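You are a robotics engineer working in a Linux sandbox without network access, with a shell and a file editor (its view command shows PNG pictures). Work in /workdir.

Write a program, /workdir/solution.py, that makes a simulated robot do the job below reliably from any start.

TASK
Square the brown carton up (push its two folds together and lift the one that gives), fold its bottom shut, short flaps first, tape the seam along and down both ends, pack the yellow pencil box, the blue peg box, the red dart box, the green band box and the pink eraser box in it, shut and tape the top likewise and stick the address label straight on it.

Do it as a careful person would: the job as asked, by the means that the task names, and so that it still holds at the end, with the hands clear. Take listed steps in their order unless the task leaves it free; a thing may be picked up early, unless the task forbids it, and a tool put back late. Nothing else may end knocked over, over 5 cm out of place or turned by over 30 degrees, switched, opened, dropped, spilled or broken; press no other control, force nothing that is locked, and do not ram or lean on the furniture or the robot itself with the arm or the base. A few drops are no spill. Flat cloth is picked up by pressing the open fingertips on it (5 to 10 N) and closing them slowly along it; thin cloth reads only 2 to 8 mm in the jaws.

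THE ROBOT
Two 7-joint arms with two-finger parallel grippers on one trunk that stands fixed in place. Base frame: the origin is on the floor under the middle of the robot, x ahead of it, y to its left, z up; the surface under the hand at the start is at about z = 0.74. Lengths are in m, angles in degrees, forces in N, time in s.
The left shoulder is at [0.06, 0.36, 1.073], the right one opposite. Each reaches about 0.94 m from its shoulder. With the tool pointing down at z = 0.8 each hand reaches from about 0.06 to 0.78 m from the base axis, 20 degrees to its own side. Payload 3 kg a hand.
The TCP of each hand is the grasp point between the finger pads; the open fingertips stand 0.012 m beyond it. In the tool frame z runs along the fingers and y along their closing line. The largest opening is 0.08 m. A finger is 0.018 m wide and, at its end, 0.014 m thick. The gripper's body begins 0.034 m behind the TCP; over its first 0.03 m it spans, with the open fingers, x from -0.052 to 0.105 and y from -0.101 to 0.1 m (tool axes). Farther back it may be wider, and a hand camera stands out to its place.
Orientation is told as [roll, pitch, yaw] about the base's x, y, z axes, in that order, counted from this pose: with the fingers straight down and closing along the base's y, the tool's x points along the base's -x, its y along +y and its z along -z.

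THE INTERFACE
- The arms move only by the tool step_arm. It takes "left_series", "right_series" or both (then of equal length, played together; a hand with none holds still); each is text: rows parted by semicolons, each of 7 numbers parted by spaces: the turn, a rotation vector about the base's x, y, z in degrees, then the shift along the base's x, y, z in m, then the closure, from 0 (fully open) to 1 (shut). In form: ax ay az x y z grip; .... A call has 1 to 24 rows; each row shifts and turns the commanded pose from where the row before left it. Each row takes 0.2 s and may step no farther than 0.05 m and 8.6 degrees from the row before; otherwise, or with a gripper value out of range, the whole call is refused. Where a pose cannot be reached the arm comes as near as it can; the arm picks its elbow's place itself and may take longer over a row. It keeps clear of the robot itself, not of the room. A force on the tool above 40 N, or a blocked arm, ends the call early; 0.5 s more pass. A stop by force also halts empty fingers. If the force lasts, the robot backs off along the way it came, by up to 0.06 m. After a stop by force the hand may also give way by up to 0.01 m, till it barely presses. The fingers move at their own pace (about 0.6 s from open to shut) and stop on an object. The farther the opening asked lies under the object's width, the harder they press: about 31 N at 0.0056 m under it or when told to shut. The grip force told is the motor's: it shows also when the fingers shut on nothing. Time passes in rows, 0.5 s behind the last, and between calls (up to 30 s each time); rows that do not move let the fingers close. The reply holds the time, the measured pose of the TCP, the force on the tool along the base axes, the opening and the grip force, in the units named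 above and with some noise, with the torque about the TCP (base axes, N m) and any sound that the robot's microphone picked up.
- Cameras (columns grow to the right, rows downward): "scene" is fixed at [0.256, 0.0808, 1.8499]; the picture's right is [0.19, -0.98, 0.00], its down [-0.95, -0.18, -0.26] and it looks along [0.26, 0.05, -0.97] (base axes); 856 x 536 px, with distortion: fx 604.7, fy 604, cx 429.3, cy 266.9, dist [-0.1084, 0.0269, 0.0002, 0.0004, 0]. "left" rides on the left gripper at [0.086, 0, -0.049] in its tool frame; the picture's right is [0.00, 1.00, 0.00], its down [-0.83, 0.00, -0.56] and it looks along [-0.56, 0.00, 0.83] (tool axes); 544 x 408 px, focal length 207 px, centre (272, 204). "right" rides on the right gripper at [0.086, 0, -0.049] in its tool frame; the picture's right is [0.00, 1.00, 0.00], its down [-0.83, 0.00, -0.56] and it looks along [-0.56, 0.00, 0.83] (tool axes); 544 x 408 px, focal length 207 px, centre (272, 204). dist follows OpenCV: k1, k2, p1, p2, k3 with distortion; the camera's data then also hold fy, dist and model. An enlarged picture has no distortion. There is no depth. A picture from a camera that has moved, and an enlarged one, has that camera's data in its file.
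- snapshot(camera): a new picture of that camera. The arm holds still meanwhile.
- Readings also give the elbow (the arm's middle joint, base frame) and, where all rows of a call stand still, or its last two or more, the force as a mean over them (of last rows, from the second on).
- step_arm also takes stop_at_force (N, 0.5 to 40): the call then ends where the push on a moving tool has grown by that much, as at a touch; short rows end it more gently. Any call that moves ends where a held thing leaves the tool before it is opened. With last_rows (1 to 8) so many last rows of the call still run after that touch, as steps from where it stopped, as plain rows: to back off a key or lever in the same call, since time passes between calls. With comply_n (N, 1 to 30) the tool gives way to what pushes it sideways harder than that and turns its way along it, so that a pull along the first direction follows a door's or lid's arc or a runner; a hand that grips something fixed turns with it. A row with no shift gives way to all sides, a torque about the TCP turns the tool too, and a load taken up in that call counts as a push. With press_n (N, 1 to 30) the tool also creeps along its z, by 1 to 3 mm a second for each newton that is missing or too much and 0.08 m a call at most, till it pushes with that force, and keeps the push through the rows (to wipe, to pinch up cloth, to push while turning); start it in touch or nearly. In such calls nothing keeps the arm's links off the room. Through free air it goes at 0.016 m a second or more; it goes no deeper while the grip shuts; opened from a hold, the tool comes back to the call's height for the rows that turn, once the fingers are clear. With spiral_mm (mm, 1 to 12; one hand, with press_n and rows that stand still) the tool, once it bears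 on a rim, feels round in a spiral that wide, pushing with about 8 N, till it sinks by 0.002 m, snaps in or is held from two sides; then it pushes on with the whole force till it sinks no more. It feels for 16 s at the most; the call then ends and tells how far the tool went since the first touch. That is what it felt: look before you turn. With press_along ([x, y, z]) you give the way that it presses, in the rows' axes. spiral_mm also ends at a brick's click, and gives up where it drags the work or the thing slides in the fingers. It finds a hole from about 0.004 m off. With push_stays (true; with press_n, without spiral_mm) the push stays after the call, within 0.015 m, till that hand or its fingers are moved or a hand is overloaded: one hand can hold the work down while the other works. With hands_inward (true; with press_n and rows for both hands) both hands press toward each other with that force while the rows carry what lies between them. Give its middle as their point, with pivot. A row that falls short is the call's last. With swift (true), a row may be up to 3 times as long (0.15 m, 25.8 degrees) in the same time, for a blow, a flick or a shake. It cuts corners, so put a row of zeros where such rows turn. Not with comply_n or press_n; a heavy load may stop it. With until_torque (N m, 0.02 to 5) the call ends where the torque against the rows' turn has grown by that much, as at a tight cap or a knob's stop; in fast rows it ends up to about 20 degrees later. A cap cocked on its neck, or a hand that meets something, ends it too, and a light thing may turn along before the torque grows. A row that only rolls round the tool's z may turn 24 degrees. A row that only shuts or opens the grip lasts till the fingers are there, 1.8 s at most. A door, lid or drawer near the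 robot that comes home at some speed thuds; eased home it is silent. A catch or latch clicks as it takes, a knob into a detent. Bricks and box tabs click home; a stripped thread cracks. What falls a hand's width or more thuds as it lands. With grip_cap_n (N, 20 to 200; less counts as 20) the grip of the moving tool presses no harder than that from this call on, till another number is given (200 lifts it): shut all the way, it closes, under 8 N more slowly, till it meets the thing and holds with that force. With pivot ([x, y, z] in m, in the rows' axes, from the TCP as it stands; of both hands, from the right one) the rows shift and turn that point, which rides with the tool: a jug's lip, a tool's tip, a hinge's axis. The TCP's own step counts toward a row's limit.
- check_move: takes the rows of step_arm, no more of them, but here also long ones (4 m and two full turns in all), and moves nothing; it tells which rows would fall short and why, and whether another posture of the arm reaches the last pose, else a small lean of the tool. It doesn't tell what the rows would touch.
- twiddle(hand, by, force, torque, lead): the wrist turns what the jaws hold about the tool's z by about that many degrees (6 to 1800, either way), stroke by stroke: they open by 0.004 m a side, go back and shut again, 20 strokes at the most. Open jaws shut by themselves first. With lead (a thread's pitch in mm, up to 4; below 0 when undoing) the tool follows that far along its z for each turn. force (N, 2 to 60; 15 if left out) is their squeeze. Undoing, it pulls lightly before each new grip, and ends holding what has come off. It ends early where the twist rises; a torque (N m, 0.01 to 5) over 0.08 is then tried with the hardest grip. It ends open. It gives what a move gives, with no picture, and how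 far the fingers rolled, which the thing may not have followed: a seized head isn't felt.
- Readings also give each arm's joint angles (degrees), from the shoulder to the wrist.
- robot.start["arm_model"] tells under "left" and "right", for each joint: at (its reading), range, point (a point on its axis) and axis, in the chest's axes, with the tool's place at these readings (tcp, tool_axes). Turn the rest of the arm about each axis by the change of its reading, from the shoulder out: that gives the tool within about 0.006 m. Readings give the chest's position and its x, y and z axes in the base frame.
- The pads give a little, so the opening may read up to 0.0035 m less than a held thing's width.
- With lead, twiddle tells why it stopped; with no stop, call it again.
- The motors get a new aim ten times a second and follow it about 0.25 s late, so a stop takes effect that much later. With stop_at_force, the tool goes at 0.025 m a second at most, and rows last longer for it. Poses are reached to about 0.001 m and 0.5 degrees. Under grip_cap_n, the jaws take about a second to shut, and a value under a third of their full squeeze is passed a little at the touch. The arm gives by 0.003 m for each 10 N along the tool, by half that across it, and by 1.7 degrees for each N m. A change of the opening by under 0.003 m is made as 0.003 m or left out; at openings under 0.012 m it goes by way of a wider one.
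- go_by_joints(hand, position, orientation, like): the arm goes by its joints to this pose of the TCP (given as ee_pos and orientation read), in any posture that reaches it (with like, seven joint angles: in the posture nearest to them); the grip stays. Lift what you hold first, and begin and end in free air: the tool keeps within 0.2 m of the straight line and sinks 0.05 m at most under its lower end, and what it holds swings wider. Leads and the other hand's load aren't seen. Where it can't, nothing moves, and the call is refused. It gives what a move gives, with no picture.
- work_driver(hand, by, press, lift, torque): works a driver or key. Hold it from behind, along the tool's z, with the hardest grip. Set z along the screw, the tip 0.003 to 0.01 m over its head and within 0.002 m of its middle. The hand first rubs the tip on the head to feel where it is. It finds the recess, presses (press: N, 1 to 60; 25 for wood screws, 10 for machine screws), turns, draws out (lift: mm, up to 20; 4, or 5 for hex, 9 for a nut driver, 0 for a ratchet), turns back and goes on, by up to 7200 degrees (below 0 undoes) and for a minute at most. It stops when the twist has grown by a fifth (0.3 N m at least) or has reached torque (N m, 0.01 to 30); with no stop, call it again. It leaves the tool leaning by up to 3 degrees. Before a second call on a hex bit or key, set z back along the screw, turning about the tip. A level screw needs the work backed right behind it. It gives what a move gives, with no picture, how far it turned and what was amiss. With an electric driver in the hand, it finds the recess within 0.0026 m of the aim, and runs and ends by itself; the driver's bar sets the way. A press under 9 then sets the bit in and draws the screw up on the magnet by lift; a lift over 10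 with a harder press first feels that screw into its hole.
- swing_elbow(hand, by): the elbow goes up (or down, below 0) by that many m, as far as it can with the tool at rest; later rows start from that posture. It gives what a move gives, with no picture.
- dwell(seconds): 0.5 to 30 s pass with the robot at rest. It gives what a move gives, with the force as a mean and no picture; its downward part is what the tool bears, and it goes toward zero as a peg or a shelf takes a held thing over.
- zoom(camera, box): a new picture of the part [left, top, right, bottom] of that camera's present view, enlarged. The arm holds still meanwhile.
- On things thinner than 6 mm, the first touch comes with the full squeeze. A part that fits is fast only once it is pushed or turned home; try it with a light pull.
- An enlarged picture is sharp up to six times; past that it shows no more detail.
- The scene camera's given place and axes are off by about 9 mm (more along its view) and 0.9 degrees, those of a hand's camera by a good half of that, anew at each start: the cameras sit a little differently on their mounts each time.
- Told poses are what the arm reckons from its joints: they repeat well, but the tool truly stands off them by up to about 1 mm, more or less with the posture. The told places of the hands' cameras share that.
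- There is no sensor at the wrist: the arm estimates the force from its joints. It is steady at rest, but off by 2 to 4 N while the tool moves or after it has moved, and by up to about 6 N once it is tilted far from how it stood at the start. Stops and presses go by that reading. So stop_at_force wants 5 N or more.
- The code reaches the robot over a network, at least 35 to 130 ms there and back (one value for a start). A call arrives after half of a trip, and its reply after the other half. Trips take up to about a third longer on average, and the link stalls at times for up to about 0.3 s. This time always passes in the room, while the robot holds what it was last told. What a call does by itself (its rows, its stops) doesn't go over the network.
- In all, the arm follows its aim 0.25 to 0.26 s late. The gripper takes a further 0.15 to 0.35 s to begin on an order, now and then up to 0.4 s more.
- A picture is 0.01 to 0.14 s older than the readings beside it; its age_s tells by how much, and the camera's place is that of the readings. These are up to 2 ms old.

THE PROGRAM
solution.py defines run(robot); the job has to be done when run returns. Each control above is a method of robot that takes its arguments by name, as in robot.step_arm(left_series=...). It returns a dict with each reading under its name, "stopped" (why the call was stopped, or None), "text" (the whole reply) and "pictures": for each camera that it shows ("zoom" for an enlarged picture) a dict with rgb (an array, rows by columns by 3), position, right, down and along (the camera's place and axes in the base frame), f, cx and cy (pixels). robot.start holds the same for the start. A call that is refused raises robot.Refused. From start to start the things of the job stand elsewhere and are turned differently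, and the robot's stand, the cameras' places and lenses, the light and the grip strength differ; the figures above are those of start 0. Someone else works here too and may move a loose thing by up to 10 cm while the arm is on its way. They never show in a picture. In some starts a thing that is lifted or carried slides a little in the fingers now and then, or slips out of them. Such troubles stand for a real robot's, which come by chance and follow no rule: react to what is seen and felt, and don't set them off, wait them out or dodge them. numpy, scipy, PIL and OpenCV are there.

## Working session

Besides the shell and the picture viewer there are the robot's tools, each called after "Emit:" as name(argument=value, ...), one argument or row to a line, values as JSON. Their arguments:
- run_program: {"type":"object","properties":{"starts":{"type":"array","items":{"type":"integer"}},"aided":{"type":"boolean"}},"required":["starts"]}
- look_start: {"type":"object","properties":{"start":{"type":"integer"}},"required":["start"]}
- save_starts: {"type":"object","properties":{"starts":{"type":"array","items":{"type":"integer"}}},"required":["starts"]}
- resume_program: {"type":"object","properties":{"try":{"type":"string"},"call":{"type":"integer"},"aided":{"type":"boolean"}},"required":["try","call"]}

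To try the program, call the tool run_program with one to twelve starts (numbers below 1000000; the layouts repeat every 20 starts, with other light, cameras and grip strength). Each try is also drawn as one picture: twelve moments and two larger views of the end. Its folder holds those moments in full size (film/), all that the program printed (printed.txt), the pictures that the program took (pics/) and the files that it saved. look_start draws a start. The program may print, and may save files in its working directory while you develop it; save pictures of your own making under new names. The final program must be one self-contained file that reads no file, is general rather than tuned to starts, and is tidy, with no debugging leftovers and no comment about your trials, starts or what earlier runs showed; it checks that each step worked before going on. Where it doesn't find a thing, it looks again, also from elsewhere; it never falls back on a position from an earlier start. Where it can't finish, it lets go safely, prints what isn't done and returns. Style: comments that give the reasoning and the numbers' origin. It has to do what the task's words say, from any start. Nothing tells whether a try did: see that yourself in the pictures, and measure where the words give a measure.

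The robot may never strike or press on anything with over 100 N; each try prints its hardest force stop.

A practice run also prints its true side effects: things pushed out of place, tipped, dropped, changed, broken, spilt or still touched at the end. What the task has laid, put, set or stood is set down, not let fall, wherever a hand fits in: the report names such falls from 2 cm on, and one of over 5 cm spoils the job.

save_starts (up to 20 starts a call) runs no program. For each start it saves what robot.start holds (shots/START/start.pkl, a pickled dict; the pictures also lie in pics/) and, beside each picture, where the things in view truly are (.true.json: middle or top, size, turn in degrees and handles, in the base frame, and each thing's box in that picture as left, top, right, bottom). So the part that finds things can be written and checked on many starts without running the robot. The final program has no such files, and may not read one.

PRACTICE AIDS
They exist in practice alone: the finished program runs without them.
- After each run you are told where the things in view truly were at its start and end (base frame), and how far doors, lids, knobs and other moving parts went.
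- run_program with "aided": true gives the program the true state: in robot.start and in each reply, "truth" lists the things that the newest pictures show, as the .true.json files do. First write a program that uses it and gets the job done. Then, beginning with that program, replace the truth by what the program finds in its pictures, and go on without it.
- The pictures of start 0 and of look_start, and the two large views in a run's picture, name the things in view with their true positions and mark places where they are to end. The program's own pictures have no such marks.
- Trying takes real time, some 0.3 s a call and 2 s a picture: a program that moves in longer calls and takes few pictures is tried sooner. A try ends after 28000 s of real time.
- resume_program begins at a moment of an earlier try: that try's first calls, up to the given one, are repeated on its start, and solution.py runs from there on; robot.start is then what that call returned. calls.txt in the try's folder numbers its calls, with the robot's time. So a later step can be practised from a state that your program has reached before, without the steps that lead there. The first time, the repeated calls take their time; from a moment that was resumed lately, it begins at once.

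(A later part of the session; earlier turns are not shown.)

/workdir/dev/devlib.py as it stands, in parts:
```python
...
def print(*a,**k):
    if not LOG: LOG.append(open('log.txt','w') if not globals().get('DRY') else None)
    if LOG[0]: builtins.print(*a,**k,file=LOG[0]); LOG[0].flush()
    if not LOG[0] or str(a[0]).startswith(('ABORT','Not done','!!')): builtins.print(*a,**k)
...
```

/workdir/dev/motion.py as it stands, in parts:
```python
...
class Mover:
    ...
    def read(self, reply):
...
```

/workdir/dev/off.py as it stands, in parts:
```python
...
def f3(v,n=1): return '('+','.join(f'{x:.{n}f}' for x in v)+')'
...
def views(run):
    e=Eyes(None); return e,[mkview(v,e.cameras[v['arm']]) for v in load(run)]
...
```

```bash
cd /workdir; sed -n 400,750p dev/job.py
```

```text
            self.jaws(arm, 0.056)
            self.shift(arm, Z * 0.06)
            self.seen["tape gun"] = grip + aside * shift
        else:
            raise Failed("the hand finds no room at the tape gun")
        self.line(arm, pose, step=0.01)
        self.jaws(arm, 0)
        self.show(f"gun {arm.squeeze}", arm)  # DEV
        self.handle_at_grasp = self.eyes.handle(self.eyes.look(arm))
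        if abs(arm.width - GUN_HANDLE) > 0.004 or self.handle_at_grasp is None:
            raise Failed("the fingers have missed the tape gun's handle")
        self.gun_home, self.strength = self.gun_home or lying, arm.squeeze
        arm.carry("tape gun", [(*(GUN_IN_HAND[0] + GUN_IN_HAND[1] @ vec(-a, b, 0)), r) for a, b, r in GUN_BALLS])
        self.line(arm, self.tipped(*lying)[1:], step=0.015, turn=4)

    def sight_gun(self):
        """See how the gun has moved in the fingers since they shut on it; tell whether it can be used so."""
        handle = self.eyes.handle(self.eyes.look(self.right))
        if handle is None:
            return False
        moved = np.nan_to_num(handle - self.handle_at_grasp)
        print("   in hand", f3(moved * (1e3, 1e3, 1)))  # DEV
        along, across, turn = moved * (np.abs(moved) > (0.005, 0.002, 1.3))  # less is the picture's own error
        roller, axes = GUN_IN_HAND
        self.gun_in_hand = (axes @ vec(along, 0, across) + rot(Y, turn) @ roller, rot(Y, turn) @ axes)
        return math.hypot(along, across) < 0.015 and abs(turn) < 8

    def put_back(self, arm):
        """Lay the gun or a box back where it lay when it was lifted."""
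        is_gun = arm.thing == "tape gun"
        way = self.tipped(*self.gun_home)[::-1] if is_gun else [raised(self.box_home, 0.12), self.box_home]
        self.reach(arm, way + [raised(way[-1], 0.09)])
        self.line(arm, way[1:], step=0.015, turn=4)
        self.show("laid", arm)  # DEV
        self.seen[arm.thing], self.gun_home = arm.pose[0], None
        arm.carry()
        self.jaws(arm, arm.width + 0.034)
        self.shift(arm, Z * 0.09)

    def tape(self):
        """Roll one strip up the far end, along the seam and down the near end, and cut it there."""
        left, right = self.left, self.right
        self.hold_shut()
        ajar = self.carton.folded([2, 3], 45)
        self.keep(ajar.folded([0, 1, 2, 3], 90))
        carton = self.see_carton(right, unit(ajar.n - 0.6 * ajar.s), 45)
        self.keep(carton, carton.but(flaps=ajar.flaps))
        top, s, n = carton.top, carton.s, carton.n
        longer = 0.0  # by so much the gun is felt to stand farther out of the fingers than it is seen to

        def gun(slope, along, up):
            """The roller's axis along and up from the top's middle; slope 90 is upright, 0 level, handle to the robot."""
            tail = s * cos(slope) + Z * sin(slope)
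            return self.holding(top + s * along + Z * up - n * 0.001 + tail * longer, tool_axes(-n, tail))

        def roll(*states, step=0.008):
            """Tell whether tape was heard to come off the roll, as it does every 0.025 m."""
            self.sounds.clear()
            self.line(right, [gun(*state) for state in states], step=step, turn=5)
            self.wait()
            heard = list(self.sounds); self.show(f3(np.array(states[-1]) * (1, 1e3, 1e3)) + f' M {right.moment @ n:.2f}', right); self.sounds = heard  # DEV
            return "rip" in self.sounds

        # The legs end just above half the wall's height, where those of the two strips would meet.
        leg = -0.039
        self.take_gun()
        self.reach(right, [gun(96, -0.126, 0.1), gun(96, -0.126, leg), gun(100, -0.1035, 0.013), gun(100, 0, 0.013)])
        if not self.sight_gun():
            raise Failed("the tape gun has shifted in the fingers")
        for wanted in (5.5, 7):
            roll((96, -0.126, leg), step=0.03)
            free_force, free_moment = right.force, right.moment
            # The tape takes hold from about 4 N on. Over the gun's length the moment tells that more
            # surely than the force does; gun, wrist and carton give by 0.002 m for each newton, or
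            # by more where that moment pries weak jaws apart.
            for along in np.arange(-0.109, -0.096, 0.003):
                if roll((96, along, leg), step=0.004) or (right.moment - free_moment) @ n > -GUN_GRIP[0] * wanted:
                    break
            if roll((96, along + 0.002, leg), (96, along + 0.002, -0.004)):
                break
            roll((96, -0.126, -0.004))
        else:
            raise Failed("the tape does not take hold on the far end")
        # Round each edge without bearing on it, or the roller would hang there.
        roll((96, -0.114, 0.004), (99, -0.11, 0.015), (100, -0.1035, 0.018), (100, -0.088, 0.018), (100, -0.088, 0.013))
        for _ in range(4):  # upright, the gun gives by only 0.0003 m for each newton
            push = ((right.force - free_force) @ Z + (right.measured[0] - right.pose[0]) @ Z / 0.0003) / 2
            if 5 < push < 11:
                break
            longer += np.clip(0.0003 * (push - 8), -0.002, 0.003)
            roll((100, -0.088, 0.013))
        if not roll((100, 0, 0.013)):
            raise Failed("the gun lays no tape on the seam")
        # Half a strip keeps the flaps down, so the left hand can change to the taped half.
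        R = tool_axes(0.31 * s + 0.42 * n - 0.85 * Z, -s - n)
        hold = (top - s * 0.07 - n * 0.025 - Z * 0.005 - lowest_tip(R), R)
        ahead = right.follow(right.joints, [right.pose, gun(55, 0.06, 0.012), gun(22, 0.112, leg), gun(50, 0.116, leg)])
        self.line(left, [raised(left.pose, Z * 0.03 + s * 0.02), raised(left.pose, Z * 0.06 + s * 0.02 - n * 0.08)])
        self.reach(left, [raised(hold, Z * 0.06 - n * 0.13), raised(hold, 0.035), hold], ahead[6::3])
        roll((72, 0.03, 0.013), (55, 0.06, 0.012))
        self.line(left, raised(hold, 0.035))
        self.line(left, hold, step=0.01)
        self.sight_gun()
        roll((40, 0.08, 0.012), (25, 0.1, 0.013))
        roll((22, 0.111, 0.011), (22, 0.118, 0.003), (22, 0.118, -0.012))
        roll((22, 0.112, -0.014), step=0.004)
        end = leg + 0.003  # the gun sags a little when it is held level
        roll((22, 0.112, end))
        # Tipped forward by 46 degrees or more, the gun meets the wall with its blade first.
        roll((22, 0.118, end), (48, 0.117, end))
        for slope, along in ((48, 0.115), (50, 0.114), (52, 0.113), (54, 0.112), (56, 0.111)):
            if "snap" in self.sounds:
                break
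            roll((slope, along, end))
        roll((50, 0.14, end), (60, 0.14, 0.07), step=0.02)
        self.line(left, [raised(hold, 0.04), raised(hold, Z * 0.07 - n * 0.14)])
        self.line(right, raised(gun(80, 0.1, 0.1), n * 0.1))
        self.put_back(right)
        self.check_tape()

    def check_tape(self):
        """The flaps must stay down, and the strip must show all along the seam and on both ends."""
        arm = self.left
        carton = self.see_carton(arm)
        top, s, n = carton.top, carton.s, carton.n
        seam = top + np.outer(np.linspace(-0.092, 0.092, 12), s)
        covered = self.eyes.taped(self.carton_view, seam, n)
        for end, name, turns in ((s, "near", (-45, -60, -27)), (-s, "far", (50, 60, 40))):
            leg = top + end * (LONG / 2 + CARD) - np.outer((0.012, 0.02, 0.028), Z)
            for turn in turns:
                with suppress(NoWay):
                    view = self.view(arm, top + end * 0.09, rot(Z, turn) @ end, 45, 0.2, 0.3)
                    covered |= self.eyes.taped(view, seam, n)  # where it glares from one side, it shows from another
                    if self.eyes.taped(view, leg, n).all():
                        break
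            else:
                raise Failed(f"no tape shows on the {name} end")
        if carton.flaps[0].min() < 80 or not covered.all():
            raise Failed("the tape does not cover the whole seam")

    # -------- turning over and packing

    def lay_down(self):
        """Both hands tip the carton onto its far wall, which brings its open end toward the robot."""
        carton = self.carton
        if carton.stance == LYING:
            return
        s, n = carton.s, carton.n
        goal = Carton(self.work_x + 0.04, WORK_Y - 0.01, 0, 0, LYING, carton.flaps[::-1])
        moves = tumble((carton.centre, carton.axes, carton.corners()),
                       (goal.centre, goal.axes * vec(-1, 1, -1)), 0.02, 13)

        def grasp(arm, push):
            # Fingertips hold on a wall only when they point at it nearly level.
            R = rot(n, 32) @ tool_axes(-arm.sign * n * cos(8) - Z * sin(8), Z)
            # So high up and so near the end that rises, the hand's body passes over the gun and the boxes.
            side = carton.centre + s * 0.055 + Z * 0.018 + arm.sign * n * (SHORT / 2 + CARD - push)
            return side - R @ TIP_EDGE, R, 0.3

        for arm in self.arms:
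            self.reach(arm, [raised(grasp(arm, -0.04), 0.1)] + [move(grasp(arm, 0)) for move in moves[::4]]
                       + [raised(moves[-1](grasp(arm, -0.04)), 0.1)])
        self.keep(goal, carton)
        self.rows({arm: grasp(arm, -0.025) for arm in self.arms})
        self.rows({arm: grasp(arm, 0.007) for arm in self.arms}, step=0.008)
        self.show("press")  # DEV
        self.rows({arm: [move(grasp(arm, 0.007)) for move in moves[1:]] for arm in self.arms}, step=0.02)
        self.show("turned")  # DEV
        self.rows({arm: moves[-1](grasp(arm, -0.025)) for arm in self.arms}, step=0.01)
        self.rows({arm: raised(moves[-1](grasp(arm, -0.04)), 0.1) for arm in self.arms})
        self.park(self.right)
        if self.see_carton(self.left).stance != LYING:
            raise Failed("the carton has not tipped over")

    def reach_box(self, middle, along, size):
        """Go over a box for the plainest grasp that keeps the hand off the wall: (pose, width, twist, shift, lean).

        Beside the wall the hand must be twisted against the box, or take it near its end; at full
        stretch it must lean.
        """
        options = []
        for quarter in range(4):
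            way, width = rot(Z, 90 * quarter) @ along, size[1 - quarter % 2]
            for twist, shift, lean in grid((0, 12, -12, 24, -24, 36, -36), (0, 0.02, -0.02), (0, 20)):
                if width / cos(twist) + 0.018 * abs(sin(twist) / cos(twist)) < 0.068 and abs(shift) < size[0] / 3.5:
                    camera = rot(Z, twist) @ way
                    R = leaning(-camera if camera[0] > 0 else camera, lean, camera)
                    # The fingertips stay over the tray's rim, or they would drag the tray as they shut.
                    z = max(middle[2] + size[2] / 2 - 0.006, TRAY_RIM + 0.0015 - lowest_tip(R)[2])
                    cost = abs(twist) / 30 + abs(shift) * 15 + lean / 40 + 0.3 * (quarter % 2) + 0.1 * camera @ (X - Y)
                    options.append((cost, (vec(*middle[:2], z) + way * shift, R), width, twist, shift, lean))
        for _, pose, *rest in sorted(options, key=lambda option: option[0]):
            hand, way = pose[0] + LINK_BALLS[-1][:, :3] @ pose[1].T, [raised(pose, 0.08), pose, raised(pose, 0.2)]
            if (hand[:, 1] + LINK_BALLS[-1][:, 3]).max() < self.wall - 0.006 and \
                    self.choose(self.left, way)[1].max(initial=0) > 0.2:
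                try:
                    self.reach(self.left, way)
                except NoWay:
                    continue
                return pose, *rest
        raise Failed("the box lies where the hand cannot take it")

    def take_box(self, name):
        """Grip a box; tell by how much the grip is off its middle, and how far the hand leans."""
        arm = self.left
        self.line(arm, (*arm.pose, OPEN))
        middle, along, size = self.search(arm, name, lambda view: self.eyes.box(view, name), 0.25, 0.22, 70)
        pose, width, twist, shift, lean = self.reach_box(middle, along, size)
        print("  ", twist, shift, lean)  # DEV
        self.line(arm, (*raised(pose, 0.04), closure(width + 0.026 + abs(twist) / 2000)))
        again = self.eyes.box(self.eyes.look(arm), name)
        if again is None or np.linalg.norm((again[0] - middle)[:2]) > 0.008:
            raise Failed(f"the {name} has been moved")
        self.line(arm, pose, step=0.01)
        self.jaws(arm, 0)
        self.show(name, arm)  # DEV
        if arm.width < width - 0.006:
            raise Failed(f"the fingers have missed the {name}")
        arm.carry(name, [(x - shift, 0, 0.01, 0.028) for x in (-0.03, 0, 0.03)])
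        self.box_home = pose
        self.shift(arm, Z * 0.2, step=0.03)
        return shift, lean

    def pack(self, name):
        """The hand is wider than the carton, so each box is let go as deep in it as the fingers go."""
        arm, carton = self.left, self.carton
        if self.eyes.inside(self.carton_view, carton, name):
            return
        shift, lean = self.take_box(name)
        R = rot(Z, bearing(-carton.n) - bearing(arm.pose[1][:, 0])) @ arm.pose[1]
        drop = (carton.centre + carton.s * BOXES[name][2] - carton.n * shift + Z * (0.086 + 0.0012 * lean), R)
        self.reach(arm, [raised(drop, 0.09), drop])
        self.eyes.look(arm)  # DEV
        self.line(arm, drop, step=0.015)
        arm.carry()
        self.jaws(arm, arm.width + 0.008)
        self.show("let go", arm)  # DEV
        self.shift(arm, Z * 0.08)
        self.seen[name], carton = carton.centre, self.see_carton(arm)
        if not self.eyes.inside(self.carton_view, carton, name):
            raise Failed(f"the {name} is not in the carton")

    # -------- the label

    def take_label(self):
        """Pinch the label's free end, and peel it up off its feeder."""
        arm = self.right
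        self.park(self.left)
        self.line(arm, (*arm.pose, closure(0.04)))
        middle, ahead = self.search(arm, "address label", self.eyes.label, 0.25, 0.22)
        # The fingers slant down by 40 degrees or more, else the hand would meet the table. Close to the
        # shoulder they must slant more, and come from the side.
        for pitch, side in ((40, 15), (46, 25), (52, 35)):
            R = tool_axes(ahead * cos(pitch) - Z * sin(pitch), np.cross(Z, ahead)) @ rot(Y, side)
            pinch = (middle - ahead * (LABEL_LENGTH / 2 - 0.014) + Z * 0.001 - R @ TIP, R)
            peeled = raised(pinch, Z * 0.14 + ahead * 0.028)
            way = [raised(pinch, -R @ Z * 0.04), pinch, peeled]
            if self.choose(arm, way)[1].max(initial=0) > 0.45:
                break
        print("  ", pitch, side)  # DEV
        self.reach(arm, way)
        self.line(arm, pinch, step=0.012)
        self.jaws(arm, 0)
        self.show("label", arm)  # DEV
        self.line(arm, peeled, step=0.01)
        self.eyes.look(arm)  # DEV
        arm.carry("address label", [(0, 0, z, 0.04) for z in (0.04, 0.08)])
        self.label_axes = rot(Z, -bearing(ahead)) @ R

    def label(self):
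        """Lay the label along the seam from its far end on; the left hand pins that end, then dabs it down."""
        left, right, carton = self.left, self.right, self.carton
        if not right.thing:
            self.take_label()
        s, n, R = carton.s, carton.n, rot(Z, carton.yaw) @ self.label_axes
        place = carton.top + n * 0.026  # on the right flap, where the leaflet shows it
        far = place - s * LABEL_LENGTH / 2
        arc = [(far + 0.098 * (s * cos(a) + Z * sin(a)) - R @ TIP, R) for a in (50, 42, 34, 26, 18, 12, 8.5)]
        away = [raised(arc[-1], Z * 0.005 + s * 0.024), raised(arc[-1], Z * 0.03 + s * 0.04 + n * 0.04),
                raised(arc[-1], Z * 0.12 + n * 0.16)]
        self.reach(right, [raised(arc[0], 0.05)] + arc + away)
        right.carry()
        self.line(right, arc, step=0.012)
        Q = leaning(-s, 28, -s - n)

        def dab(along, across, up):
            return place + s * along + n * across + Z * up - lowest_tip(Q), Q, SHUT

        self.jaws(left, 0)
        self.reach(left, [dab(-0.048, -0.02, 0.06), dab(-0.048, -0.02, 0)])
        self.line(left, dab(-0.048, -0.02, 0.01))
        self.line(left, dab(-0.048, -0.02, -0.003), step=0.005)
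        self.show("pinned")  # DEV
        self.line(right, (*raised(right.pose, 0.005), closure(0.012)))
        self.wait()
        self.line(right, away[0], step=0.003)
        self.line(right, away[1:])
        self.line(left, dab(-0.048, -0.02, 0.012), step=0.01)
        for along in (-0.015, 0.015, 0.044):
            self.line(left, [dab(along, 0, 0.016), dab(along, 0, -0.003), dab(along, 0, -0.003), dab(along, 0, 0.014)], step=0.008)
        self.shift(left, Z * 0.08)
        carton = self.see_carton(left)
        slant = self.eyes.label_slant(self.carton_view, carton)
        print("   label slant", slant)  # DEV
        if slant is None or abs(slant) > 8:
            raise Failed("the label does not lie straight on the carton")

    # -------- the whole

    def let_go(self):
        """Draw both hands back from whatever they touch, and lay down the gun or a box."""
        for arm in self.arms:
            with suppress(Failed):
                if not arm.thing:
                    self.jaws(arm, arm.width + 0.016)
                if arm.thing or arm.pose[0][2] < 1:
                    self.shift(arm, Z * 0.1 - arm.pose[1] @ Z * 0.03, step=0.02)
        for arm in self.arms:
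            with suppress(Failed):
                if arm.thing not in (None, "address label"):
                    self.put_back(arm)
                self.park(arm)

    def carry_out(self, step, tries=5):
        """After a mishap the hands draw back, the carton is looked at anew, and the step begins again."""
        for attempt in range(tries):
            try:
                if attempt and self.carton:
                    self.see_carton(self.left)
                return step()
            except Failed as failure:
                print("!!", self.now, failure); self.show(); self.q(); self.look(A(.48, 0, .85), .9)  # DEV
                self.let_go()
                if attempt == tries - 1:
                    raise

    def steps(self):
        return [("look round", self.survey),
                ("square the carton", self.square),
                ("stand it bottom up", lambda: self.stand_up(self.work_x)),
                ("fold the bottom shut", self.fold_shut),
                ("tape the bottom", self.tape),
                ("lay the carton down", self.lay_down),
                # Farther out, the hand that folds the far flap would come near the leaflet.
                ("stand it top up", lambda: self.stand_up(float(np.clip(self.leaflet - 0.22, 0.44, self.work_x)))),
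                *[("pack the " + name, lambda name=name: self.pack(name)) for name in BOXES],
                ("fold the top shut", self.fold_shut),
                ("tape the top", self.tape),
                ("stick the label on", self.label),
                ("take the hands clear", lambda: [self.park(arm) for arm in self.arms])]
```

```bash
cd /workdir; cat dev/stub.py dev/devlib.py dev/off.py dev/state.py dev/lg.sh dev/dryjob.py dev/dryall.sh; ls runs | tail -15
```

```text
# ---- truth-based eyes (development only)
import pickle
WALLS=[([0.42, 0.548], 0.69), ([0.511, 0.321], 0.548), ([0.821, 0.501], 0.698), ([0.618, 0.349], 0.645), ([0.47, 0.457], 0.65), ([0.495, 0.38], 0.545), ([0.559, 0.437], 0.555), ([0.485, 0.352], 0.605), ([0.41, 0.441], 0.547), ([0.563, 0.292], 0.55), ([0.606, 0.3], 0.592), ([0.645, 0.355], 0.548), ([0.53, 0.258], 0.54), ([0.638, 0.315], 0.548), ([0.45, 0.35], 0.55), ([0.495, 0.463], 0.592), ([0.582, 0.435], 0.586), ([0.476, 0.444], 0.54), ([0.343, 0.403], 0.52), ([0.64, 0.357], 0.64)]
class Tap:
    """keeps the last picture reply"""
    def __init__(s,robot): s.robot=robot
    def snapshot(s,**k): s.last=s.robot.snapshot(**k); return s.last
    def zoom(s,**k): s.last=s.robot.zoom(**k); return s.last
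RealEyes=Eyes
def true_flat(T):
    P=[];A=[]
    for k,o in (('brown carton',.07),('back wall',-.07),('left wall',.1),('right wall',-.1)):
        if k in T: P.append((np.array(T[k]['centre'][:2]),o))
    for k,t in T.items():
        if k.endswith('wall'): a=np.array(t['axis'][:2]); A.append(a*np.sign(a[0]))
        if k.endswith('flap'): a=np.array(t['axis'][:2]); a=a*np.sign(a[1]); A.append(vec(a[1],-a[0]))
    if not A or not P: return None
    a=unit(np.mean(A,0)); e=vec(-a[1],a[0]); c=np.mean([p-e*o for p,o in P],0)
    return Carton(*c,np.degrees(np.arctan2(a[1],a[0])),88,FLAT)
def true_gun(T):
    if 'red tape gun' not in T: return None
    t=T['red tape gun']; u=heading(t['yaw']); w=np.cross(Z,u); p=np.array(t['centre'])+u*(.138+GUN_GRIP[0])+w*(-.052+GUN_GRIP[1]); p[2]=GUN_MIDDLE; return p,u
def true_box(T,name): t=T.get(name); return t and (np.array(t['centre']),heading(t['yaw']),t['size'])
def true_label(T): t=T.get('address label'); return t and (np.array(t['centre']),heading(wrap(t['yaw']+90,180)))
def true_tray(T): t=T['grey stock tray']; return np.array(t['centre'])+grid((-.5,.5),(-.5,.5),(0,))*vec(*t['size'])@rot(Z,t['yaw']).T
def true_bounds(K):
    l=K.get('carton leaflet',dict(centre=[.75],yaw=-90)); foot=l['centre'][0]-.0965-abs(.2*sin(l['yaw']+90))*.5
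    return min(WALLS,key=lambda a:np.linalg.norm(np.array(a[0])-K['yellow pencil box']['centre'][:2]))[1],foot
def told(name,o,t):
    print('   ',name,'None' if o is None else f3(o[0],3)+f' {bearing(o[1]):.0f}','' if t is None else 'true '+f3(t[0],3) if o is None else 'err '+f3((o[0]-t[0])*1e3)+f' {wrap(bearing(o[1])-bearing(t[1]),180):.1f}')
def told_carton(o,T,guess):
    try: t=true_flat(T) if o.skew>80 else true_carton(T,o or guess)
    except Exception as e: t=None
    if o is None: print('   carton None',guess.stance,'' if t is None else f'true ({t.x:.3f},{t.y:.3f}) {t.yaw:.1f} {t.skew:.1f} '+f3(t.flaps[0],0)); return t
    print(f'   {o.stance} ({o.x:.3f},{o.y:.3f}) d({(o.x-guess.x)*1e3:.0f},{(o.y-guess.y)*1e3:.0f}) yaw {o.yaw:.1f} skew {o.skew:.1f}',f3(o.flaps[0],0),f'q{getattr(o,"quality",0):.2f}',
          '' if t is None else f'err ({(o.x-t.x)*1e3:.1f},{(o.y-t.y)*1e3:.1f}) {o.yaw-t.yaw:.1f} {o.skew-t.skew:.1f} '+(f3(o.flaps[0]-t.flaps[0],0) if np.abs(o.flaps[0]-t.flaps[0]).max()>4.5 else '')); return t
class TrueEyes(RealEyes):
    """the real finders; saves views and logs their errors against the truth"""
    def __init__(s,robot):
        super().__init__(Tap(robot)); s.n=0; s.quiet=False; s.known={t['name'].replace('brown carton ',''):t for t in robot.start.get('truth',[])}
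    def look(s,arm,point=None,size=None):
        v=super().look(arm,point,size); r=s.robot.last; pic=r['pictures'].get('zoom') or r['pictures'][arm.name]; v.T={t['name'].replace('brown carton ',''):t for t in r.get('truth',[])}; s.known.update(v.T)
        s.n+=1; v.rec=dict(pic=pic,arm=arm.name,pose=arm.measured,truth=v.T,step=getattr(s.job,'now',''),joints={a.name:a.joints for a in s.job.arms},widths={a.name:a.width for a in s.job.arms},poses={a.name:a.measured for a in s.job.arms},cams={k:dict(vars(c)) for k,c in s.cameras.items()},carton=s.job.carton and vars(s.job.carton),caller=sys._getframe(2).f_code.co_name); v.n=s.n; s.save(v); return v
    def save(s,v,**k): v.rec.update(k); pickle.dump(v.rec,open(f'view{v.n:03d}.pkl','wb'))
    def handle(s,v): o=super().handle(v); s.save(v,kind='handle',answer=o); return o
    def calibrate(s,views):
        o=super().calibrate(views); told_carton(o,views[0].T,o); print('   mounts',*[f3(c.mount*1e3) for c in s.cameras.values()])
        for v in views: s.save(v,cams={k:dict(vars(c)) for k,c in s.cameras.items()})
        return o
    def bounds(s,views):
        o=super().bounds(views); K=s.known
        try: t=true_bounds(K); print(f'   wall {o[0]:.3f} ({t[0]:.3f}) leaflet {o[1]:.3f} ({t[1]:.3f}) tray {o[2][:,1].min():.3f} ({true_tray(K)[:,1].min():.3f})')
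        except (KeyError,ValueError): print('   bounds',o[:2])
        return o
    def gun(s,v): o=super().gun(v); s.save(v,kind='gun',answer=o); told(f'gun{v.n}',o,true_gun(v.T)); return o
    def box(s,v,name): o=super().box(v,name); s.save(v,kind=name,answer=o); told(name.split()[0]+str(v.n),o,true_box(v.T,name)); return o
    def label(s,v,*a): o=super().label(v,*a); s.save(v,kind='label',answer=o); told(f'label{v.n}',o,true_label(v.T)); return o
    def carton(s,v,gs):
        o,q=super().carton(v,gs); o.quality=q; t=told_carton(o,v.T,gs[0]); s.save(v,kind='carton',guess=vars(gs[0]),answer=t and vars(t),found=vars(o)); return o,q
def true_carton(T,guess):
    obs=[]
    for k,t in T.items():
        lng=k=='brown carton' or k.startswith(('front','back'))
        if k=='brown carton' or k.endswith(' wall'): obs.append((lng,0,np.array(t['centre']),t))
        elif k.endswith(' flap'): obs.append((lng,1,np.array(t['pivot']),t))
    if len(obs)<2: return None
    def pts(c,lng,flap):
        o=[]
        for side in((2,3) if lng else (0,1)):
            m,w,inn,_,cr=c.wall(side); m=m-inn*CARD/2
            o+=[(m+c.u*cr,0,side),(m-c.u*cr,1,side)] if flap else [(m,0,side)]
        return o
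    def near(c,o): return min(pts(c,o[0],o[1]),key=lambda q:np.linalg.norm(q[0]-o[2]))
    def mk(x): return guess.but(x=x[0],y=x[1],yaw=x[2],skew=x[3])
    x0=vec(guess.x,guess.y,guess.yaw,guess.skew)
    def f(x):
        c=mk(x); r=[near(c,o)[0]-o[2] for o in obs]
        for o in obs:
            if o[1]: a=np.array(o[3]['axis']); w=c.s if o[0] else c.m; r.append((a*np.sign(a@w)-w)*.05)
        return np.r_[np.ravel(r),(x-x0)*vec(.001,.001,1e-5,1e-5)]
    x=min((least_squares(f,x0+d,x_scale=vec(.01,.01,5,5)) for d in grid((0,-.06,.06),(0,-.06,.06),(0,))@np.eye(3,4)),key=lambda r:r.cost) if np.abs(f(x0)).max()>.02 else least_squares(f,x0,x_scale=vec(.01,.01,5,5))
    c=mk(x.x); fl=c.flaps.copy()
    for o in obs:
        if o[1]: q=near(c,o); fl[q[1],q[2]]=o[3]['now']
    c=c.but(flaps=fl); c.res=float(np.sqrt(np.mean([np.sum((near(c,o)[0]-o[2])**2) for o in obs])))
    if c.res>.008: print('   carton does not fit',c.res,{k:(t.get('centre'),t.get('now')) for k,t in T.items() if 'wall' in k or k=='brown carton'}); return None
    return c


# ---- development aids (left out of the final file)
np.set_printoptions(precision=4, suppress=True, linewidth=200)
A=vec; T0=TABLE
import builtins
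LOG=[]
def print(*a,**k):
    if not LOG: LOG.append(open('log.txt','w') if not globals().get('DRY') else None)
    if LOG[0]: builtins.print(*a,**k,file=LOG[0]); LOG[0].flush()
    if not LOG[0] or str(a[0]).startswith(('ABORT','Not done','!!')): builtins.print(*a,**k)
def f3(v,n=1): return '('+','.join(f'{x:.{n}f}' for x in v)+')'
def _audit(s,lines):
    for arm,line in lines.items():
        path=arm.follow(arm.joints,[arm.pose]+line); r=s.room(arm,path,False).min(1)
        if len(lines)>1: r=r[:4]
        if 'square' in s.now: r[2]=1
        if r.min()<.0 and getattr(s,'warned',0)<6: s.warned=getattr(s,'warned',0)+1; print('  !audit',arm.name,'lim/wall/free/own/other',f3(r,2),f3(line[-1][0],3),f3(path[-1],0))
Mover.audit=_audit
def _pn(s,arm,o,c,poses,against):
    if len(c)==0: print('  !plan',arm.name,'no IK',f3(poses[0][0],3))
    elif c.max()<.4:
        k=c.argmax(); P=arm.follow(o[k],poses); r=s.room(arm,P,False,against); print('  !plan',arm.name,sys._getframe(2).f_code.co_name,f3(r.min(1),2),f3(r.argmin(1)/max(1,len(P)-1),1),f3(o[k],0),'->',f3(P[r.min(0).argmin()],0))
import sys
Mover.plan_note=_pn
Mover.way_note=lambda s,arm,q: np.abs(q-arm.joints).max()>4 and print('  !way',arm.name,f3(q,0),f3(arm.joints,0))
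def _show(s,tag='',*arms):
    print(f'[{tag}]'+''.join(f" |{a.name[0].upper()} {f3(a.measured[0]*1000,0)} e{f3((a.measured[0]-a.pose[0])*1000)} F{f3(a.force)} w{a.width*1000:.1f}" for a in arms or s.arms),*s.sounds); s.sounds.clear()
Mover.show=_show
def _look(s,p,w=0.5,c='scene'):
    if c=='scene':
        if not hasattr(s,'cam'): s.cam=s.robot.start.get('pictures',{}).get('scene') or s.robot.snapshot(camera='scene')['pictures']['scene']
        k=s.cam
    else:
        P,R=getattr(s,c).measured; k=dict(position=P+R@A(.086,0,-.049),right=R@Y,down=R@A(-.827,0,-.562),along=R@A(-.562,0,.827),f=206.9,cx=272,cy=204)
    d=np.asarray(p)-k['position']; z=d@k['along']; u=k['cx']+k['f']*(d@k['right'])/z; v=k['cy']+k['f']*(d@k['down'])/z; a=k['f']*w/2/z
    W,H=(856,536) if c=='scene' else (544,408); a=min(a,W/2); b=a*H/W
    u=min(max(u,a),W-a); v=min(max(v,b),H-b)
    r=s.robot.zoom(camera=c,box=[int(max(0,u-a)),int(max(0,v-b)),int(min(W,u+a)),int(min(H,v+b))])
    s.truth={t['name'].replace('brown carton ',''):t for t in r.get('truth',[])}
    T=s.truth; print('   ',{k.replace(' flap','').replace('bottom','b').replace('top','t'):v['now'] for k,v in T.items() if 'now' in v and(abs(v['now'])>2.5 and abs(v['now']-90)>1.5)}, [T['brown carton'][k] for k in('centre','yaw','tilt')] if 'brown carton' in T else '')
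    return r['pictures']['zoom']
Mover.look=_look
Mover.q=lambda s: print('   q',f3(s.left.joints,0),f3(s.right.joints,0))
def dump_state(j,t):
    d={k:v for k,v in vars(j).items() if k not in('robot','eyes','left','right','arms','carton','cam','truth','others','carton_view','trails')}
    return dict(t=t,job=d,carton=j.carton and vars(j.carton),arms=[(a.pose,a.grip,a.load) for a in j.arms],cams={k:dict(vars(c)) for k,c in j.eyes.cameras.items()},n=j.eyes.n,known=j.eyes.known)
def load_state(j,s):
    vars(j).update(s['job']); j.eyes.n,j.eyes.known=s['n'],s['known']
    for k,c in s['cams'].items(): vars(j.eyes.cameras[k]).update(c)
    if s['carton']: j.carton=Carton(**{k:s['carton'][k] for k in("x", "y", "yaw", "skew", "stance", "flaps")})
    for a,v in zip(j.arms,s['arms']): a.pose,a.grip,a.load=v
    if s['carton']: j.see_carton(j.left)
# offline: the final code's namespace + saved views
import sys,json,types,time; sys.path.insert(0,'/workdir/dev')
from vis import *
for _f in ('core','things','vision'): exec(compile(open(f'/workdir/dev/{_f}.py').read(),_f+'.py','exec'))
np.set_printoptions(precision=4, suppress=True, linewidth=200)
def f3(v,n=1): return '('+','.join(f'{x:.{n}f}' for x in v)+')'
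def mkview(v,cam=None):
    w=View(types.SimpleNamespace(name=v['arm'],measured=v['pose'],width=v.get('widths',{}).get(v['arm'],.08)),v['pic'],cam or Camera()); w.rec=v; return w
def views(run):
    e=Eyes(None); return e,[mkview(v,e.cameras[v['arm']]) for v in load(run)]
def old(g): return g and Carton(g['x'],g['y'],g['yaw'],g['skew'],g.get('stance') or (LYING if g['lying'] else STANDING),g['flaps'])
def true_flat(T):
    P=[];A=[]
    for k,o in (('brown carton',.07),('back wall',-.07),('left wall',.1),('right wall',-.1)):
        if k in T: P.append((np.array(T[k]['centre'][:2]),o))
    for k,t in T.items():
        if k.endswith('wall'): a=np.array(t['axis'][:2]); A.append(a*np.sign(a[0]))
        if k.endswith('flap'): a=np.array(t['axis'][:2]); a=a*np.sign(a[1]); A.append(vec(a[1],-a[0]))
    if not A or not P: return None
    a=unit(np.mean(A,0)); e=vec(-a[1],a[0]); c=np.mean([p-e*o for p,o in P],0)
    return Carton(*c,np.degrees(np.arctan2(a[1],a[0])),88,FLAT)
def drawn(v,c,k=2,gain=1.2):
    im=cv2.resize(np.clip(v.rgb*gain,0,255).astype(np.uint8),None,fx=k,fy=k,interpolation=cv2.INTER_CUBIC)
    if c is not None:
        o=Outline(v,c if isinstance(c,np.ndarray) else c.slabs()); s=o.support()[0]
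        for p,q in zip(o.pixels,s): cv2.circle(im,tuple((p*k-.5).round().astype(int).tolist()),1,(0,255,0) if q>.45 else (255,0,0),-1)
    return im
RUNS=['080_start0','080_start5','080_start11','080_start13','080_start18','077_start0','077_start2','077_start10','077_start11','077_start13','077_start17','073_start6','073_start2','073_start10']
def calviews(run):
    e,V=views(run); C=pickle.load(open('/workdir/dev/cal.pkl','rb'))[run]
    for k in C: vars(e.cameras[k]).update(C[k])
    return e,V
def refviews(run):
    e,V=calviews(run); x=pickle.load(open('/workdir/dev/ref.pkl','rb'))[run][0]; e.cameras['left'].mount,e.cameras['right'].mount=x[:6],x[6:12]; return e,V
def snapped(v,slabs,k=3,crop=True):
    o=Outline(v,slabs,.008).snap(3); g=200/np.percentile(v.rgb,90)
    im=cv2.resize(np.clip(v.rgb*g,0,255).astype(np.uint8),None,fx=k,fy=k,interpolation=cv2.INTER_CUBIC)
    for p,q,t in zip(o.pixels,o.found,o.trust):
        cv2.circle(im,tuple((p*k-.5).round().astype(int).tolist()),2,(255,0,0),-1)
        if t>.5: cv2.circle(im,tuple((q*k-.5).round().astype(int).tolist()),1,(0,0,255),-1)
    lo,hi=np.maximum(0,o.pixels.min(0)*k-30).astype(int),(o.pixels.max(0)*k+30).astype(int); return im[lo[1]:hi[1],lo[0]:hi[0]] if crop else im
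import sys,pickle,glob,re
run,step=sys.argv[1].split(':'); d=glob.glob(f'/workdir/runs/{run}')[0]; b=open(f'{d}/state{step}.pkl','rb').read(); t=pickle.loads(b)['t']
c=min((l.split() for l in open(d+'/calls.txt') if 'dwell' in l),key=lambda l:abs(float(l[1])-t))
print(f'def setup(j): load_state(j,pickle.loads({b!r})); return {step}'); print('resume',run,'call',c[0],file=sys.stderr)
#!/bin/bash
# lg.sh RUN_startK 'from pattern' N : N lines of the log from the first match on
grep -v '!way' /workdir/runs/$1/log.txt | awk -v p="$2" 'f||$0~p{f=1;print}' | head -n ${3:-30} | cut -c1-${4:-165}
import sys,time,pickle; sys.path.insert(0,'/workdir/dev'); import fake,numpy as np
from lay import truth
ns={'DRY':1}; exec(open('/workdir/solution.py').read(),ns); globals().update(ns)
Mover.look=lambda *a,**k:None; Mover.show=lambda *a:None; Mover.q=lambda *a:None
def go(i):
    T=truth(i); st=pickle.load(open(f'/workdir/shots/{i}/start.pkl','rb'))
    if 'brown carton' not in T: T['brown carton']=dict(centre=[.43,.03,.742],yaw=-90)
    lab=T['address label']['centre']; fl=T['brown carton']['centre']
    T.setdefault('red tape gun',dict(centre=[lab[0]-.01,lab[1]+.18,.769],yaw=0))
    T.setdefault('carton leaflet',dict(centre=[fl[0]+.31,0,.87],yaw=-90))
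    T.setdefault('grey stock tray',dict(centre=[.46,.36,.746],yaw=4,size=[.225,.27,.012]))
    class E(TrueEyes):
        def __init__(s,r): s.known=T; s.k=0
        def handle(s,v): return vec(0,0,0)
        def look(s,*a): v=lambda:0; v.T=T; return v
        def save(s,*a,**k): pass
        def calibrate(s,views): t=T['brown carton']; e=-heading(t['yaw']); c=np.array(t['centre'])-e*.07; return Carton(c[0],c[1],t['yaw']+90,88,FLAT)
        def bounds(s,views): return (*true_bounds(T),true_tray(T)+Y*.015)
        def gun(s,v): g=true_gun(T); s.k+=1; return (g[0] if s.k==1 else s.job.seen['tape gun']),g[1]
        def box(s,v,name): return true_box(T,name)
        def carton(s,v,g): return g[0],1
        def label(s,v,*a): return true_label(T)
        def inside(s,v,c,name): return s.job.seen[name][1]<.15
        def taped(s,v,sp,*a): return np.ones(len(sp),bool)
        def share(s,*a): return 1
        def label_slant(s,*a): return 0
    ns['Eyes']=E
    r=fake.make(ns,st['left_joint angles'],st['right_joint angles'],0,0)
    J=ns['Job']; oj=ns['Mover'].jaws
    def jaws(s,arm,o):
        r.w[arm.name]=0; oj(s,arm,o)
        if o==0: r.w[arm.name]=arm.width=.02 if 'tape' in s.now else next((b[0][1] for k,b in BOXES.items() if k in s.now),.003)
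    J.jaws=jaws
    def wait(s,seconds=.5):
        ow(s,seconds); s.sounds+=['rip','snap']
        if 'tape' in s.now and s.gun_home:
            ro=s.right.pose[0]+s.right.pose[1]@s.gun_in_hand[0]-s.carton.top
            s.right.moment=s.carton.n*(ro@s.carton.s>-.12); s.right.force=Z*8*(ro[2]>0)
    ow=ns['Mover'].wait; J.wait=wait
    t=time.time(); ns['run'](r); print('LAYOUT',i,'cpu',round(time.time()-t),'robot',round(r.t),'calls',r.calls)
for i in sys.argv[1:]: go(int(i))
cd /workdir; (python3 dev/dryjob.py 0 1 2 3 4 5 6 7 8 9 > /tmp/a.txt 2>&1 & python3 dev/dryjob.py 10 11 12 13 14 15 16 17 18 19 > /tmp/b.txt 2>&1; wait); cat /tmp/a.txt /tmp/b.txt | awk '/^##/{s=$2} /LAYOUT/{printf "%s:%s/%s ",$2,$4,$6} /ABORT|Error/{print "\n"s": "$0} /!plan.*\(.*-[0-9]\.[0-9][0-9][,)].*->/{print "\n"s": "substr($0,1,110)} /!audit/&&s!=12{print "\n"s": "substr($0,1,120)}' | cut -c1-250 | grep . | head -20
081_start13
081_start18
081_start4
081_start7
082_start7
083_start18
083_start4
083_start5
083_start7
084_start100
084_start101
084_start102
084_start103
084_start104
084_start105
```

```bash
cd /workdir; for f in runs/0[6-8]*/; do n=$(basename $f); t=$(cat $f/log.txt $f/printed.txt 2>/dev/null | grep -i -m2 'slipped\|left the tool\|Lost' | cut -c1-110 | head -1); l=$(cat $f/log.txt $f/printed.txt 2>/dev/null| grep '^##' | tail -1 | cut -c1-30); fi=$(cat $f/log.txt $f/printed.txt 2>/dev/null| grep '^##' | head -1 | cut -c1-6); [ -n "$t" ] && echo "$n $fi..$l | $t"; done | head -30; ls -d runs/07[3-9]* runs/08* | wc -l; dev/lg.sh 084_start102 '^## 11' 16; grep -n -B6 -A3 -m1 slipped runs/084_start104/log.txt | cut -c1-170
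```

```text
077_start13 ## 0 l..## 4 tape the bottom t=179 | ABORT the arm was stopped: stopped in row 16 (right hand): the held thing left the tool; the commanded pose is
078_start13 .. | the arm was stopped: stopped in row 12 (right hand): the held thing left the tool; the commanded pose is now t
080_start13 ## 0 l..## 12 tape the top t=610 | !! what the right hand held has slipped out of it
084_start102 ## 0 l..## 11 pack the pink eraser box | !! pack the pink eraser box the pink eraser box has slipped out of the fingers
084_start104 ## 0 l..## 4 tape the bottom t=198 | !! tape the bottom the tape gun has slipped out of the fingers
39
## 11 pack the pink eraser box t=483
    pink48 (0.667,0.420,0.757) 79 err (-1.0,-0.3,0.0) -0.3
   0.0 0.0 0.0
    pink49 (0.667,0.421,0.757) 79 err (-0.8,0.9,0.0) -0.4
[pink eraser box] |L (667,420,765) e(0.1,-0.2,-0.2) F(-0.3,0.2,0.4) w38.4
!! pack the pink eraser box the pink eraser box has slipped out of the fingers
[] |L (540,114,966) e(0.0,0.0,0.0) F(-0.8,-1.1,2.2) w7.1 |R (449,-422,1080) e(-0.8,-1.9,0.1) F(0.6,-3.5,0.8) w55.8 thud
   q (36,6,-9,128,0,46,-68) (-11,-27,2,145,1,63,17)
    {} [[0.525, 0.121, 0.787], -3.0, 90]
   standing (0.520,0.050) d(-0,-0) yaw -3.2 skew -0.4 (1,1,0,0) q0.77 err (-1.4,0.0) -0.1 -0.4 
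    pink51 None true (0.491,0.154,0.760)
    pink52 None true (0.491,0.154,0.760)
    pink53 None true (0.491,0.154,0.760)
    pink54 None true (0.491,0.154,0.760)
    pink55 None true (0.491,0.154,0.760)
!! pack the pink eraser box the pink eraser box is not to be seen
40-   standing (0.473,0.065) d(1,0) yaw -2.5 skew 0.0 (85,85,47,44) q0.78 err (-0.5,-2.1) 0.0 0.0 
41-## 4 tape the bottom t=198
42-[shut] |L (400,68,917) e(0.2,-0.8,4.1) F(-5.2,0.4,13.4) w0.0
43-   standing (0.472,0.069) d(-1,3) yaw -2.4 skew 0.3 (90,90,90,90) q0.64 err (-1.9,1.3) -0.3 -0.1 
44-    gun18 (0.463,-0.232,0.768) -3 
45-[gun 26.8] |R (463,-232,768) e(-0.4,0.0,-0.4) F(0.7,-0.3,1.0) w22.0
46:!! tape the bottom the tape gun has slipped out of the fingers
47-[] |L (400,68,919) e(0.6,-0.4,6.0) F(-1.3,0.9,4.2) w0.0 |R (463,-233,918) e(0.0,0.0,0.0) F(0.8,-1.5,0.4) w0.0
48-   q (38,-4,3,153,-19,23,55) (21,-3,-4,146,4,44,17)
49-    {} [[0.477, 0.139, 0.856], 178.0, 90]
```

```bash
cd /workdir; ls runs/084_start104 runs/084_start104/film | head -60 | tr '\n' ' '; awk '$2>205 && $2<240' runs/084_start104/calls.txt | cut -c1-200 | head -20; cat dev/vis.py; sed -n 46,64p runs/084_start104/log.txt | cut -c1-150; grep -n -B3 -A8 slipped runs/080_start13/log.txt | cut -c1-150 | head -20
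```

```text
runs/084_start104: calls.txt film film.png log.txt pics printed.txt solution.py state0.pkl state1.pkl state2.pkl state3.pkl state4.pkl view001.pkl view002.pkl view003.pkl view004.pkl view005.pkl view006.pkl view007.pkl view008.pkl view009.pkl view010.pkl view011.pkl view012.pkl view013.pkl view014.pkl view015.pkl view016.pkl view017.pkl view018.pkl view019.pkl view020.pkl view021.pkl view022.pkl view023.pkl view024.pkl view025.pkl view026.pkl view027.pkl view028.pkl view029.pkl view030.pkl view031.pkl view032.pkl view033.pkl view034.pkl view035.pkl view036.pkl view037.pkl view038.pkl view039.pkl view040.pkl view041.pkl  runs/084_start104/film: 00_0s.png 01_22s.png 02_67s.png 03_88s.png 98 207.5 s step_arm
99 208.8 s go_by_joints
100 208.8 s zoom
101 211.2 s step_arm
102 214.7 s go_by_joints
103 214.8 s zoom
104 216.2 s go_by_joints
105 217.2 s step_arm
106 217.2 s snapshot
107 218.6 s step_arm
108 220.3 s step_arm
109 221.4 s dwell
110 221.4 s snapshot
111 225.3 s step_arm
112 225.4 s zoom
113 227.0 s step_arm
114 228.0 s dwell
115 230.0 s step_arm
116 231.2 s step_arm
117 232.2 s dwell
# offline helpers for the vision work
import sys,glob,pickle,cv2,numpy as np
sys.path.insert(0,'/workdir/dev')
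from pv import *
def proj(pic,P):
    d=np.asarray(P)-pic['position']; z=d@pic['along']; return np.stack([pic['cx']+pic['f']*(d@pic['right'])/z,pic['cy']+pic['f']*(d@pic['down'])/z],-1)
def top(pic,x,y,z,r,res=.0005):
    n=int(2*r/res); a=(np.arange(n)-n/2)*res; P=np.stack(np.broadcast_arrays(x-a[:,None],y-a[None,:],z),-1); uv=proj(pic,P).astype(np.float32)
    return cv2.remap(pic['rgb'],uv[...,0],uv[...,1],cv2.INTER_LINEAR)
!! tape the bottom the tape gun has slipped out of the fingers
[] |L (400,68,919) e(0.6,-0.4,6.0) F(-1.3,0.9,4.2) w0.0 |R (463,-233,918) e(0.0,0.0,0.0) F(0.8,-1.5,0.4) w0.0
   q (38,-4,3,153,-19,23,55) (21,-3,-4,146,4,44,17)
    {} [[0.477, 0.139, 0.856], 178.0, 90]
   standing (0.473,0.064) d(1,-4) yaw -1.7 skew 0.3 (85,85,53,45) q0.72 err (-0.1,-1.6) 0.0 -0.1 (-2,-2,1,-7)
[shut] |L (400,67,917) e(0.4,0.0,4.0) F(-0.4,2.0,10.3) w0.0
   standing (0.472,0.063) d(-2,-1) yaw -1.9 skew 0.1 (90,90,90,90) q0.59 err (-1.5,0.8) -0.4 -0.0 
    gun23 None true (0.323,-0.275,0.768)
    gun24 None 
    gun25 None 
    gun26 None 
    gun27 None 
!! tape the bottom the tape gun is not to be seen
[] |L (400,66,917) e(0.8,-0.1,3.9) F(0.9,1.5,9.8) w0.0 |R (384,-233,1145) e(-0.3,-0.3,-0.1) F(0.0,-0.5,0.0) w56.0
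   q (35,-4,6,152,-18,23,56) (22,-35,-1,140,1,80,20)
    {'back t': 3.9} [[0.476, 0.134, 0.856], 178.0, 90]
   standing (0.470,0.057) d(-1,-6) yaw 0.8 skew 0.4 (85,85,52,53) q0.75 err (0.1,-0.1) 0.0 -0.0 
[shut] |L (396,55,917) e(-0.2,-1.0,4.2) F(0.1,-0.7,10.7) w0.0
   standing (0.469,0.057) d(-2,-1) yaw -0.4 skew -0.4 (90,90,90,90) q0.62 err (-1.8,-1.8) -1.4 -0.9 
33-## 4 tape the bottom t=178
34-   carton (0.524,0.063) d(-0,1) yaw 0.0 skew 0.4 (90,90,90,90)  res 1.1
35-[gun 22.9] |R (526,-309,768) e(-0.3,-0.1,-0.3) F(1.6,0.3,-0.4) w21.9
36:!! what the right hand held has slipped out of it
37-  !way right (-18,-0,23,135,1,51,5) (-12,-0,18,135,1,50,5)
38-   gun shift 0.015
39-[gun 23.3] |R (526,-329,768) e(-0.8,0.2,0.0) F(0.4,0.3,0.9) w21.9
40:!! what the right hand held has slipped out of it
41-   gun shift 0.03
42-[gun 23.0] |R (527,-329,768) e(-0.6,-0.1,0.1) F(0.3,0.8,0.5) w21.9
43-  !plan right tape (1.64,17.04,2.74,8.46,0.17) (0.4,0.0,0.4,1.0,1.0) (-27,55,73,90,65,42,65) -> (-39,59,81,115,79,34,45)
44-   in hand (0.4,-0.0,0.3) (0.0,0.5,0.0)
45-[(96.0,-126.0,-39.0) M 0.00] |R (702,64,1035) e(0.2,0.3,-0.3) F(2.4,-0.4,-5.5) w21.9
46-[(96.0,-109.0,-39.0) M 0.72] |R (686,63,1036) e(1.7,-0.6,0.9) F(9.1,0.0,-4.9) w21.9 rip
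47-[(96.0,-107.0,-4.0) M 0.65] |R (684,63,1070) e(1.0,-1.2,0.4) F(6.2,1.6,-6.7) w22.4
48-[(96.0,-126.0,-4.0) M 0.06] |R (702,64,1070) e(0.0,0.3,0.3) F(2.1,1.0,-5.1) w21.9
--
102-## 9 pack the green band box t=476
103-   0.0 0.0 0.0
104-[green band box] |L (525,300,772) e(0.0,0.2,-0.5) F(-0.6,1.6,0.2) w45.1
```

```bash
cd /workdir; grep -n -A4 '^!!' runs/080_start13/log.txt | cut -c1-130 | tail -12; sed -n 1,12p dev/pv.py; cat > /tmp/v.py <<'E'
exec(open('/workdir/dev/off.py').read())
e,V=views('084_start104')
for v in V[17:28]: print(v.rec['caller'],v.rec.get('kind'),f3(v.tool[0],3),v.rec['truth'].get('red tape gun',{}).get('centre'),[v.rec['truth'].get('red tape gun',{}).get(k) for k in ('yaw','tilt','size')])
ims=[cv2.resize(np.clip(V[i].rgb*1.2,0,255).astype(np.uint8),(544,408)) for i in (17,19,20,22,23,25)]
cv2.imwrite('/workdir/pics/m.png',np.vstack([np.hstack(ims[:3]),np.hstack(ims[3:])])[...,::-1])
E
python3 /tmp/v.py
```

```text
--
105:!! what the left hand held has slipped out of it green band box [0.5242 0.3    0.868 ]
106-   0.0 0.0 0.0
107-[green band box] |L (524,303,772) e(-0.3,-0.3,-0.2) F(-0.3,0.7,0.5) w45.1
108-[let go] |L (535,50,873) e(0.1,-0.1,-0.3) F(-0.1,0.6,1.4) w52.9
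109-  !way left (45,-3,-11,127,-1,56,-59) (36,-3,-2,127,-0,56,-60)
--
139:!! what the right hand held has slipped out of it
140-  !way right (34,0,-28,134,1,51,5) (27,0,-22,134,1,51,5)
141-ABORT the arm was stopped: stopped in row 8 (right hand): the force on the tool passed its limit at 64 N (the readings are fro
142-[] |L (418,56,852) e(1.5,-2.2,7.0) F(0.3,0.4,4.4) w0.0 |R (560,-313,807) e(0.0,0.0,0.0) F(-1.0,1.7,2.8) w56.2
143-   q (42,10,-4,148,-27,14,62) (5,22,0,132,2,32,11)
# montage of saved views: pv.py RUN COLS WIDTH sel...   (sel: numbers, a:b, or text in step/kind)
import sys,glob,pickle,cv2,numpy as np,os
def load(run):
    d=glob.glob(f'/workdir/runs/{run}*')[0]; return [dict(pickle.load(open(f,'rb')),n=int(f[-7:-4]),run=os.path.basename(d)) for f in sorted(glob.glob(d+'/view*.pkl'))]
def sheet(ims,cols,W,out='/workdir/pics/m.png'):
    ims=[cv2.resize(i,(W,int(i.shape[0]*W/i.shape[1])),interpolation=cv2.INTER_AREA if W<i.shape[1] else cv2.INTER_CUBIC) for i in ims]; H=max(i.shape[0] for i in ims)
    M=np.zeros((H*-(-len(ims)//cols),W*cols,3),np.uint8)
    for k,i in enumerate(ims): M[k//cols*H:k//cols*H+i.shape[0],k%cols*W:k%cols*W+W]=i
    cv2.imwrite(out,M[...,::-1])
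def tag(im,t): im=np.ascontiguousarray(im).copy(); cv2.putText(im,t,(4,18),0,.6,(0,0,0),3); cv2.putText(im,t,(4,18),0,.6,(255,255,0),1); return im
if __name__=='__main__':
    V=load(sys.argv[1]); o=[]
search gun (0.453,-0.232,0.966) None [None, None, None]
tape None (0.464,-0.233,0.809) [0.502, -0.217, 0.769] [-3.0, 0, [0.307, 0.125, 0.058]]
tape handle (0.463,-0.232,0.768) [0.502, -0.218, 0.769] [-3.0, 0, [0.307, 0.125, 0.058]]
see_carton carton (0.473,0.088,1.042) None [None, None, None]
see_carton carton (0.512,-0.004,1.025) None [None, None, None]
search gun (0.452,-0.233,0.957) [0.35, -0.245, 0.781] [22.0, 90, [0.307, 0.125, 0.058]]
search gun (0.418,-0.233,1.052) None [None, None, None]
search gun (0.441,-0.194,1.051) None [None, None, None]
search gun (0.440,-0.272,1.052) None [None, None, None]
search gun (0.384,-0.233,1.145) None [None, None, None]
see_carton carton (0.472,0.082,1.042) None [None, None, None]
```

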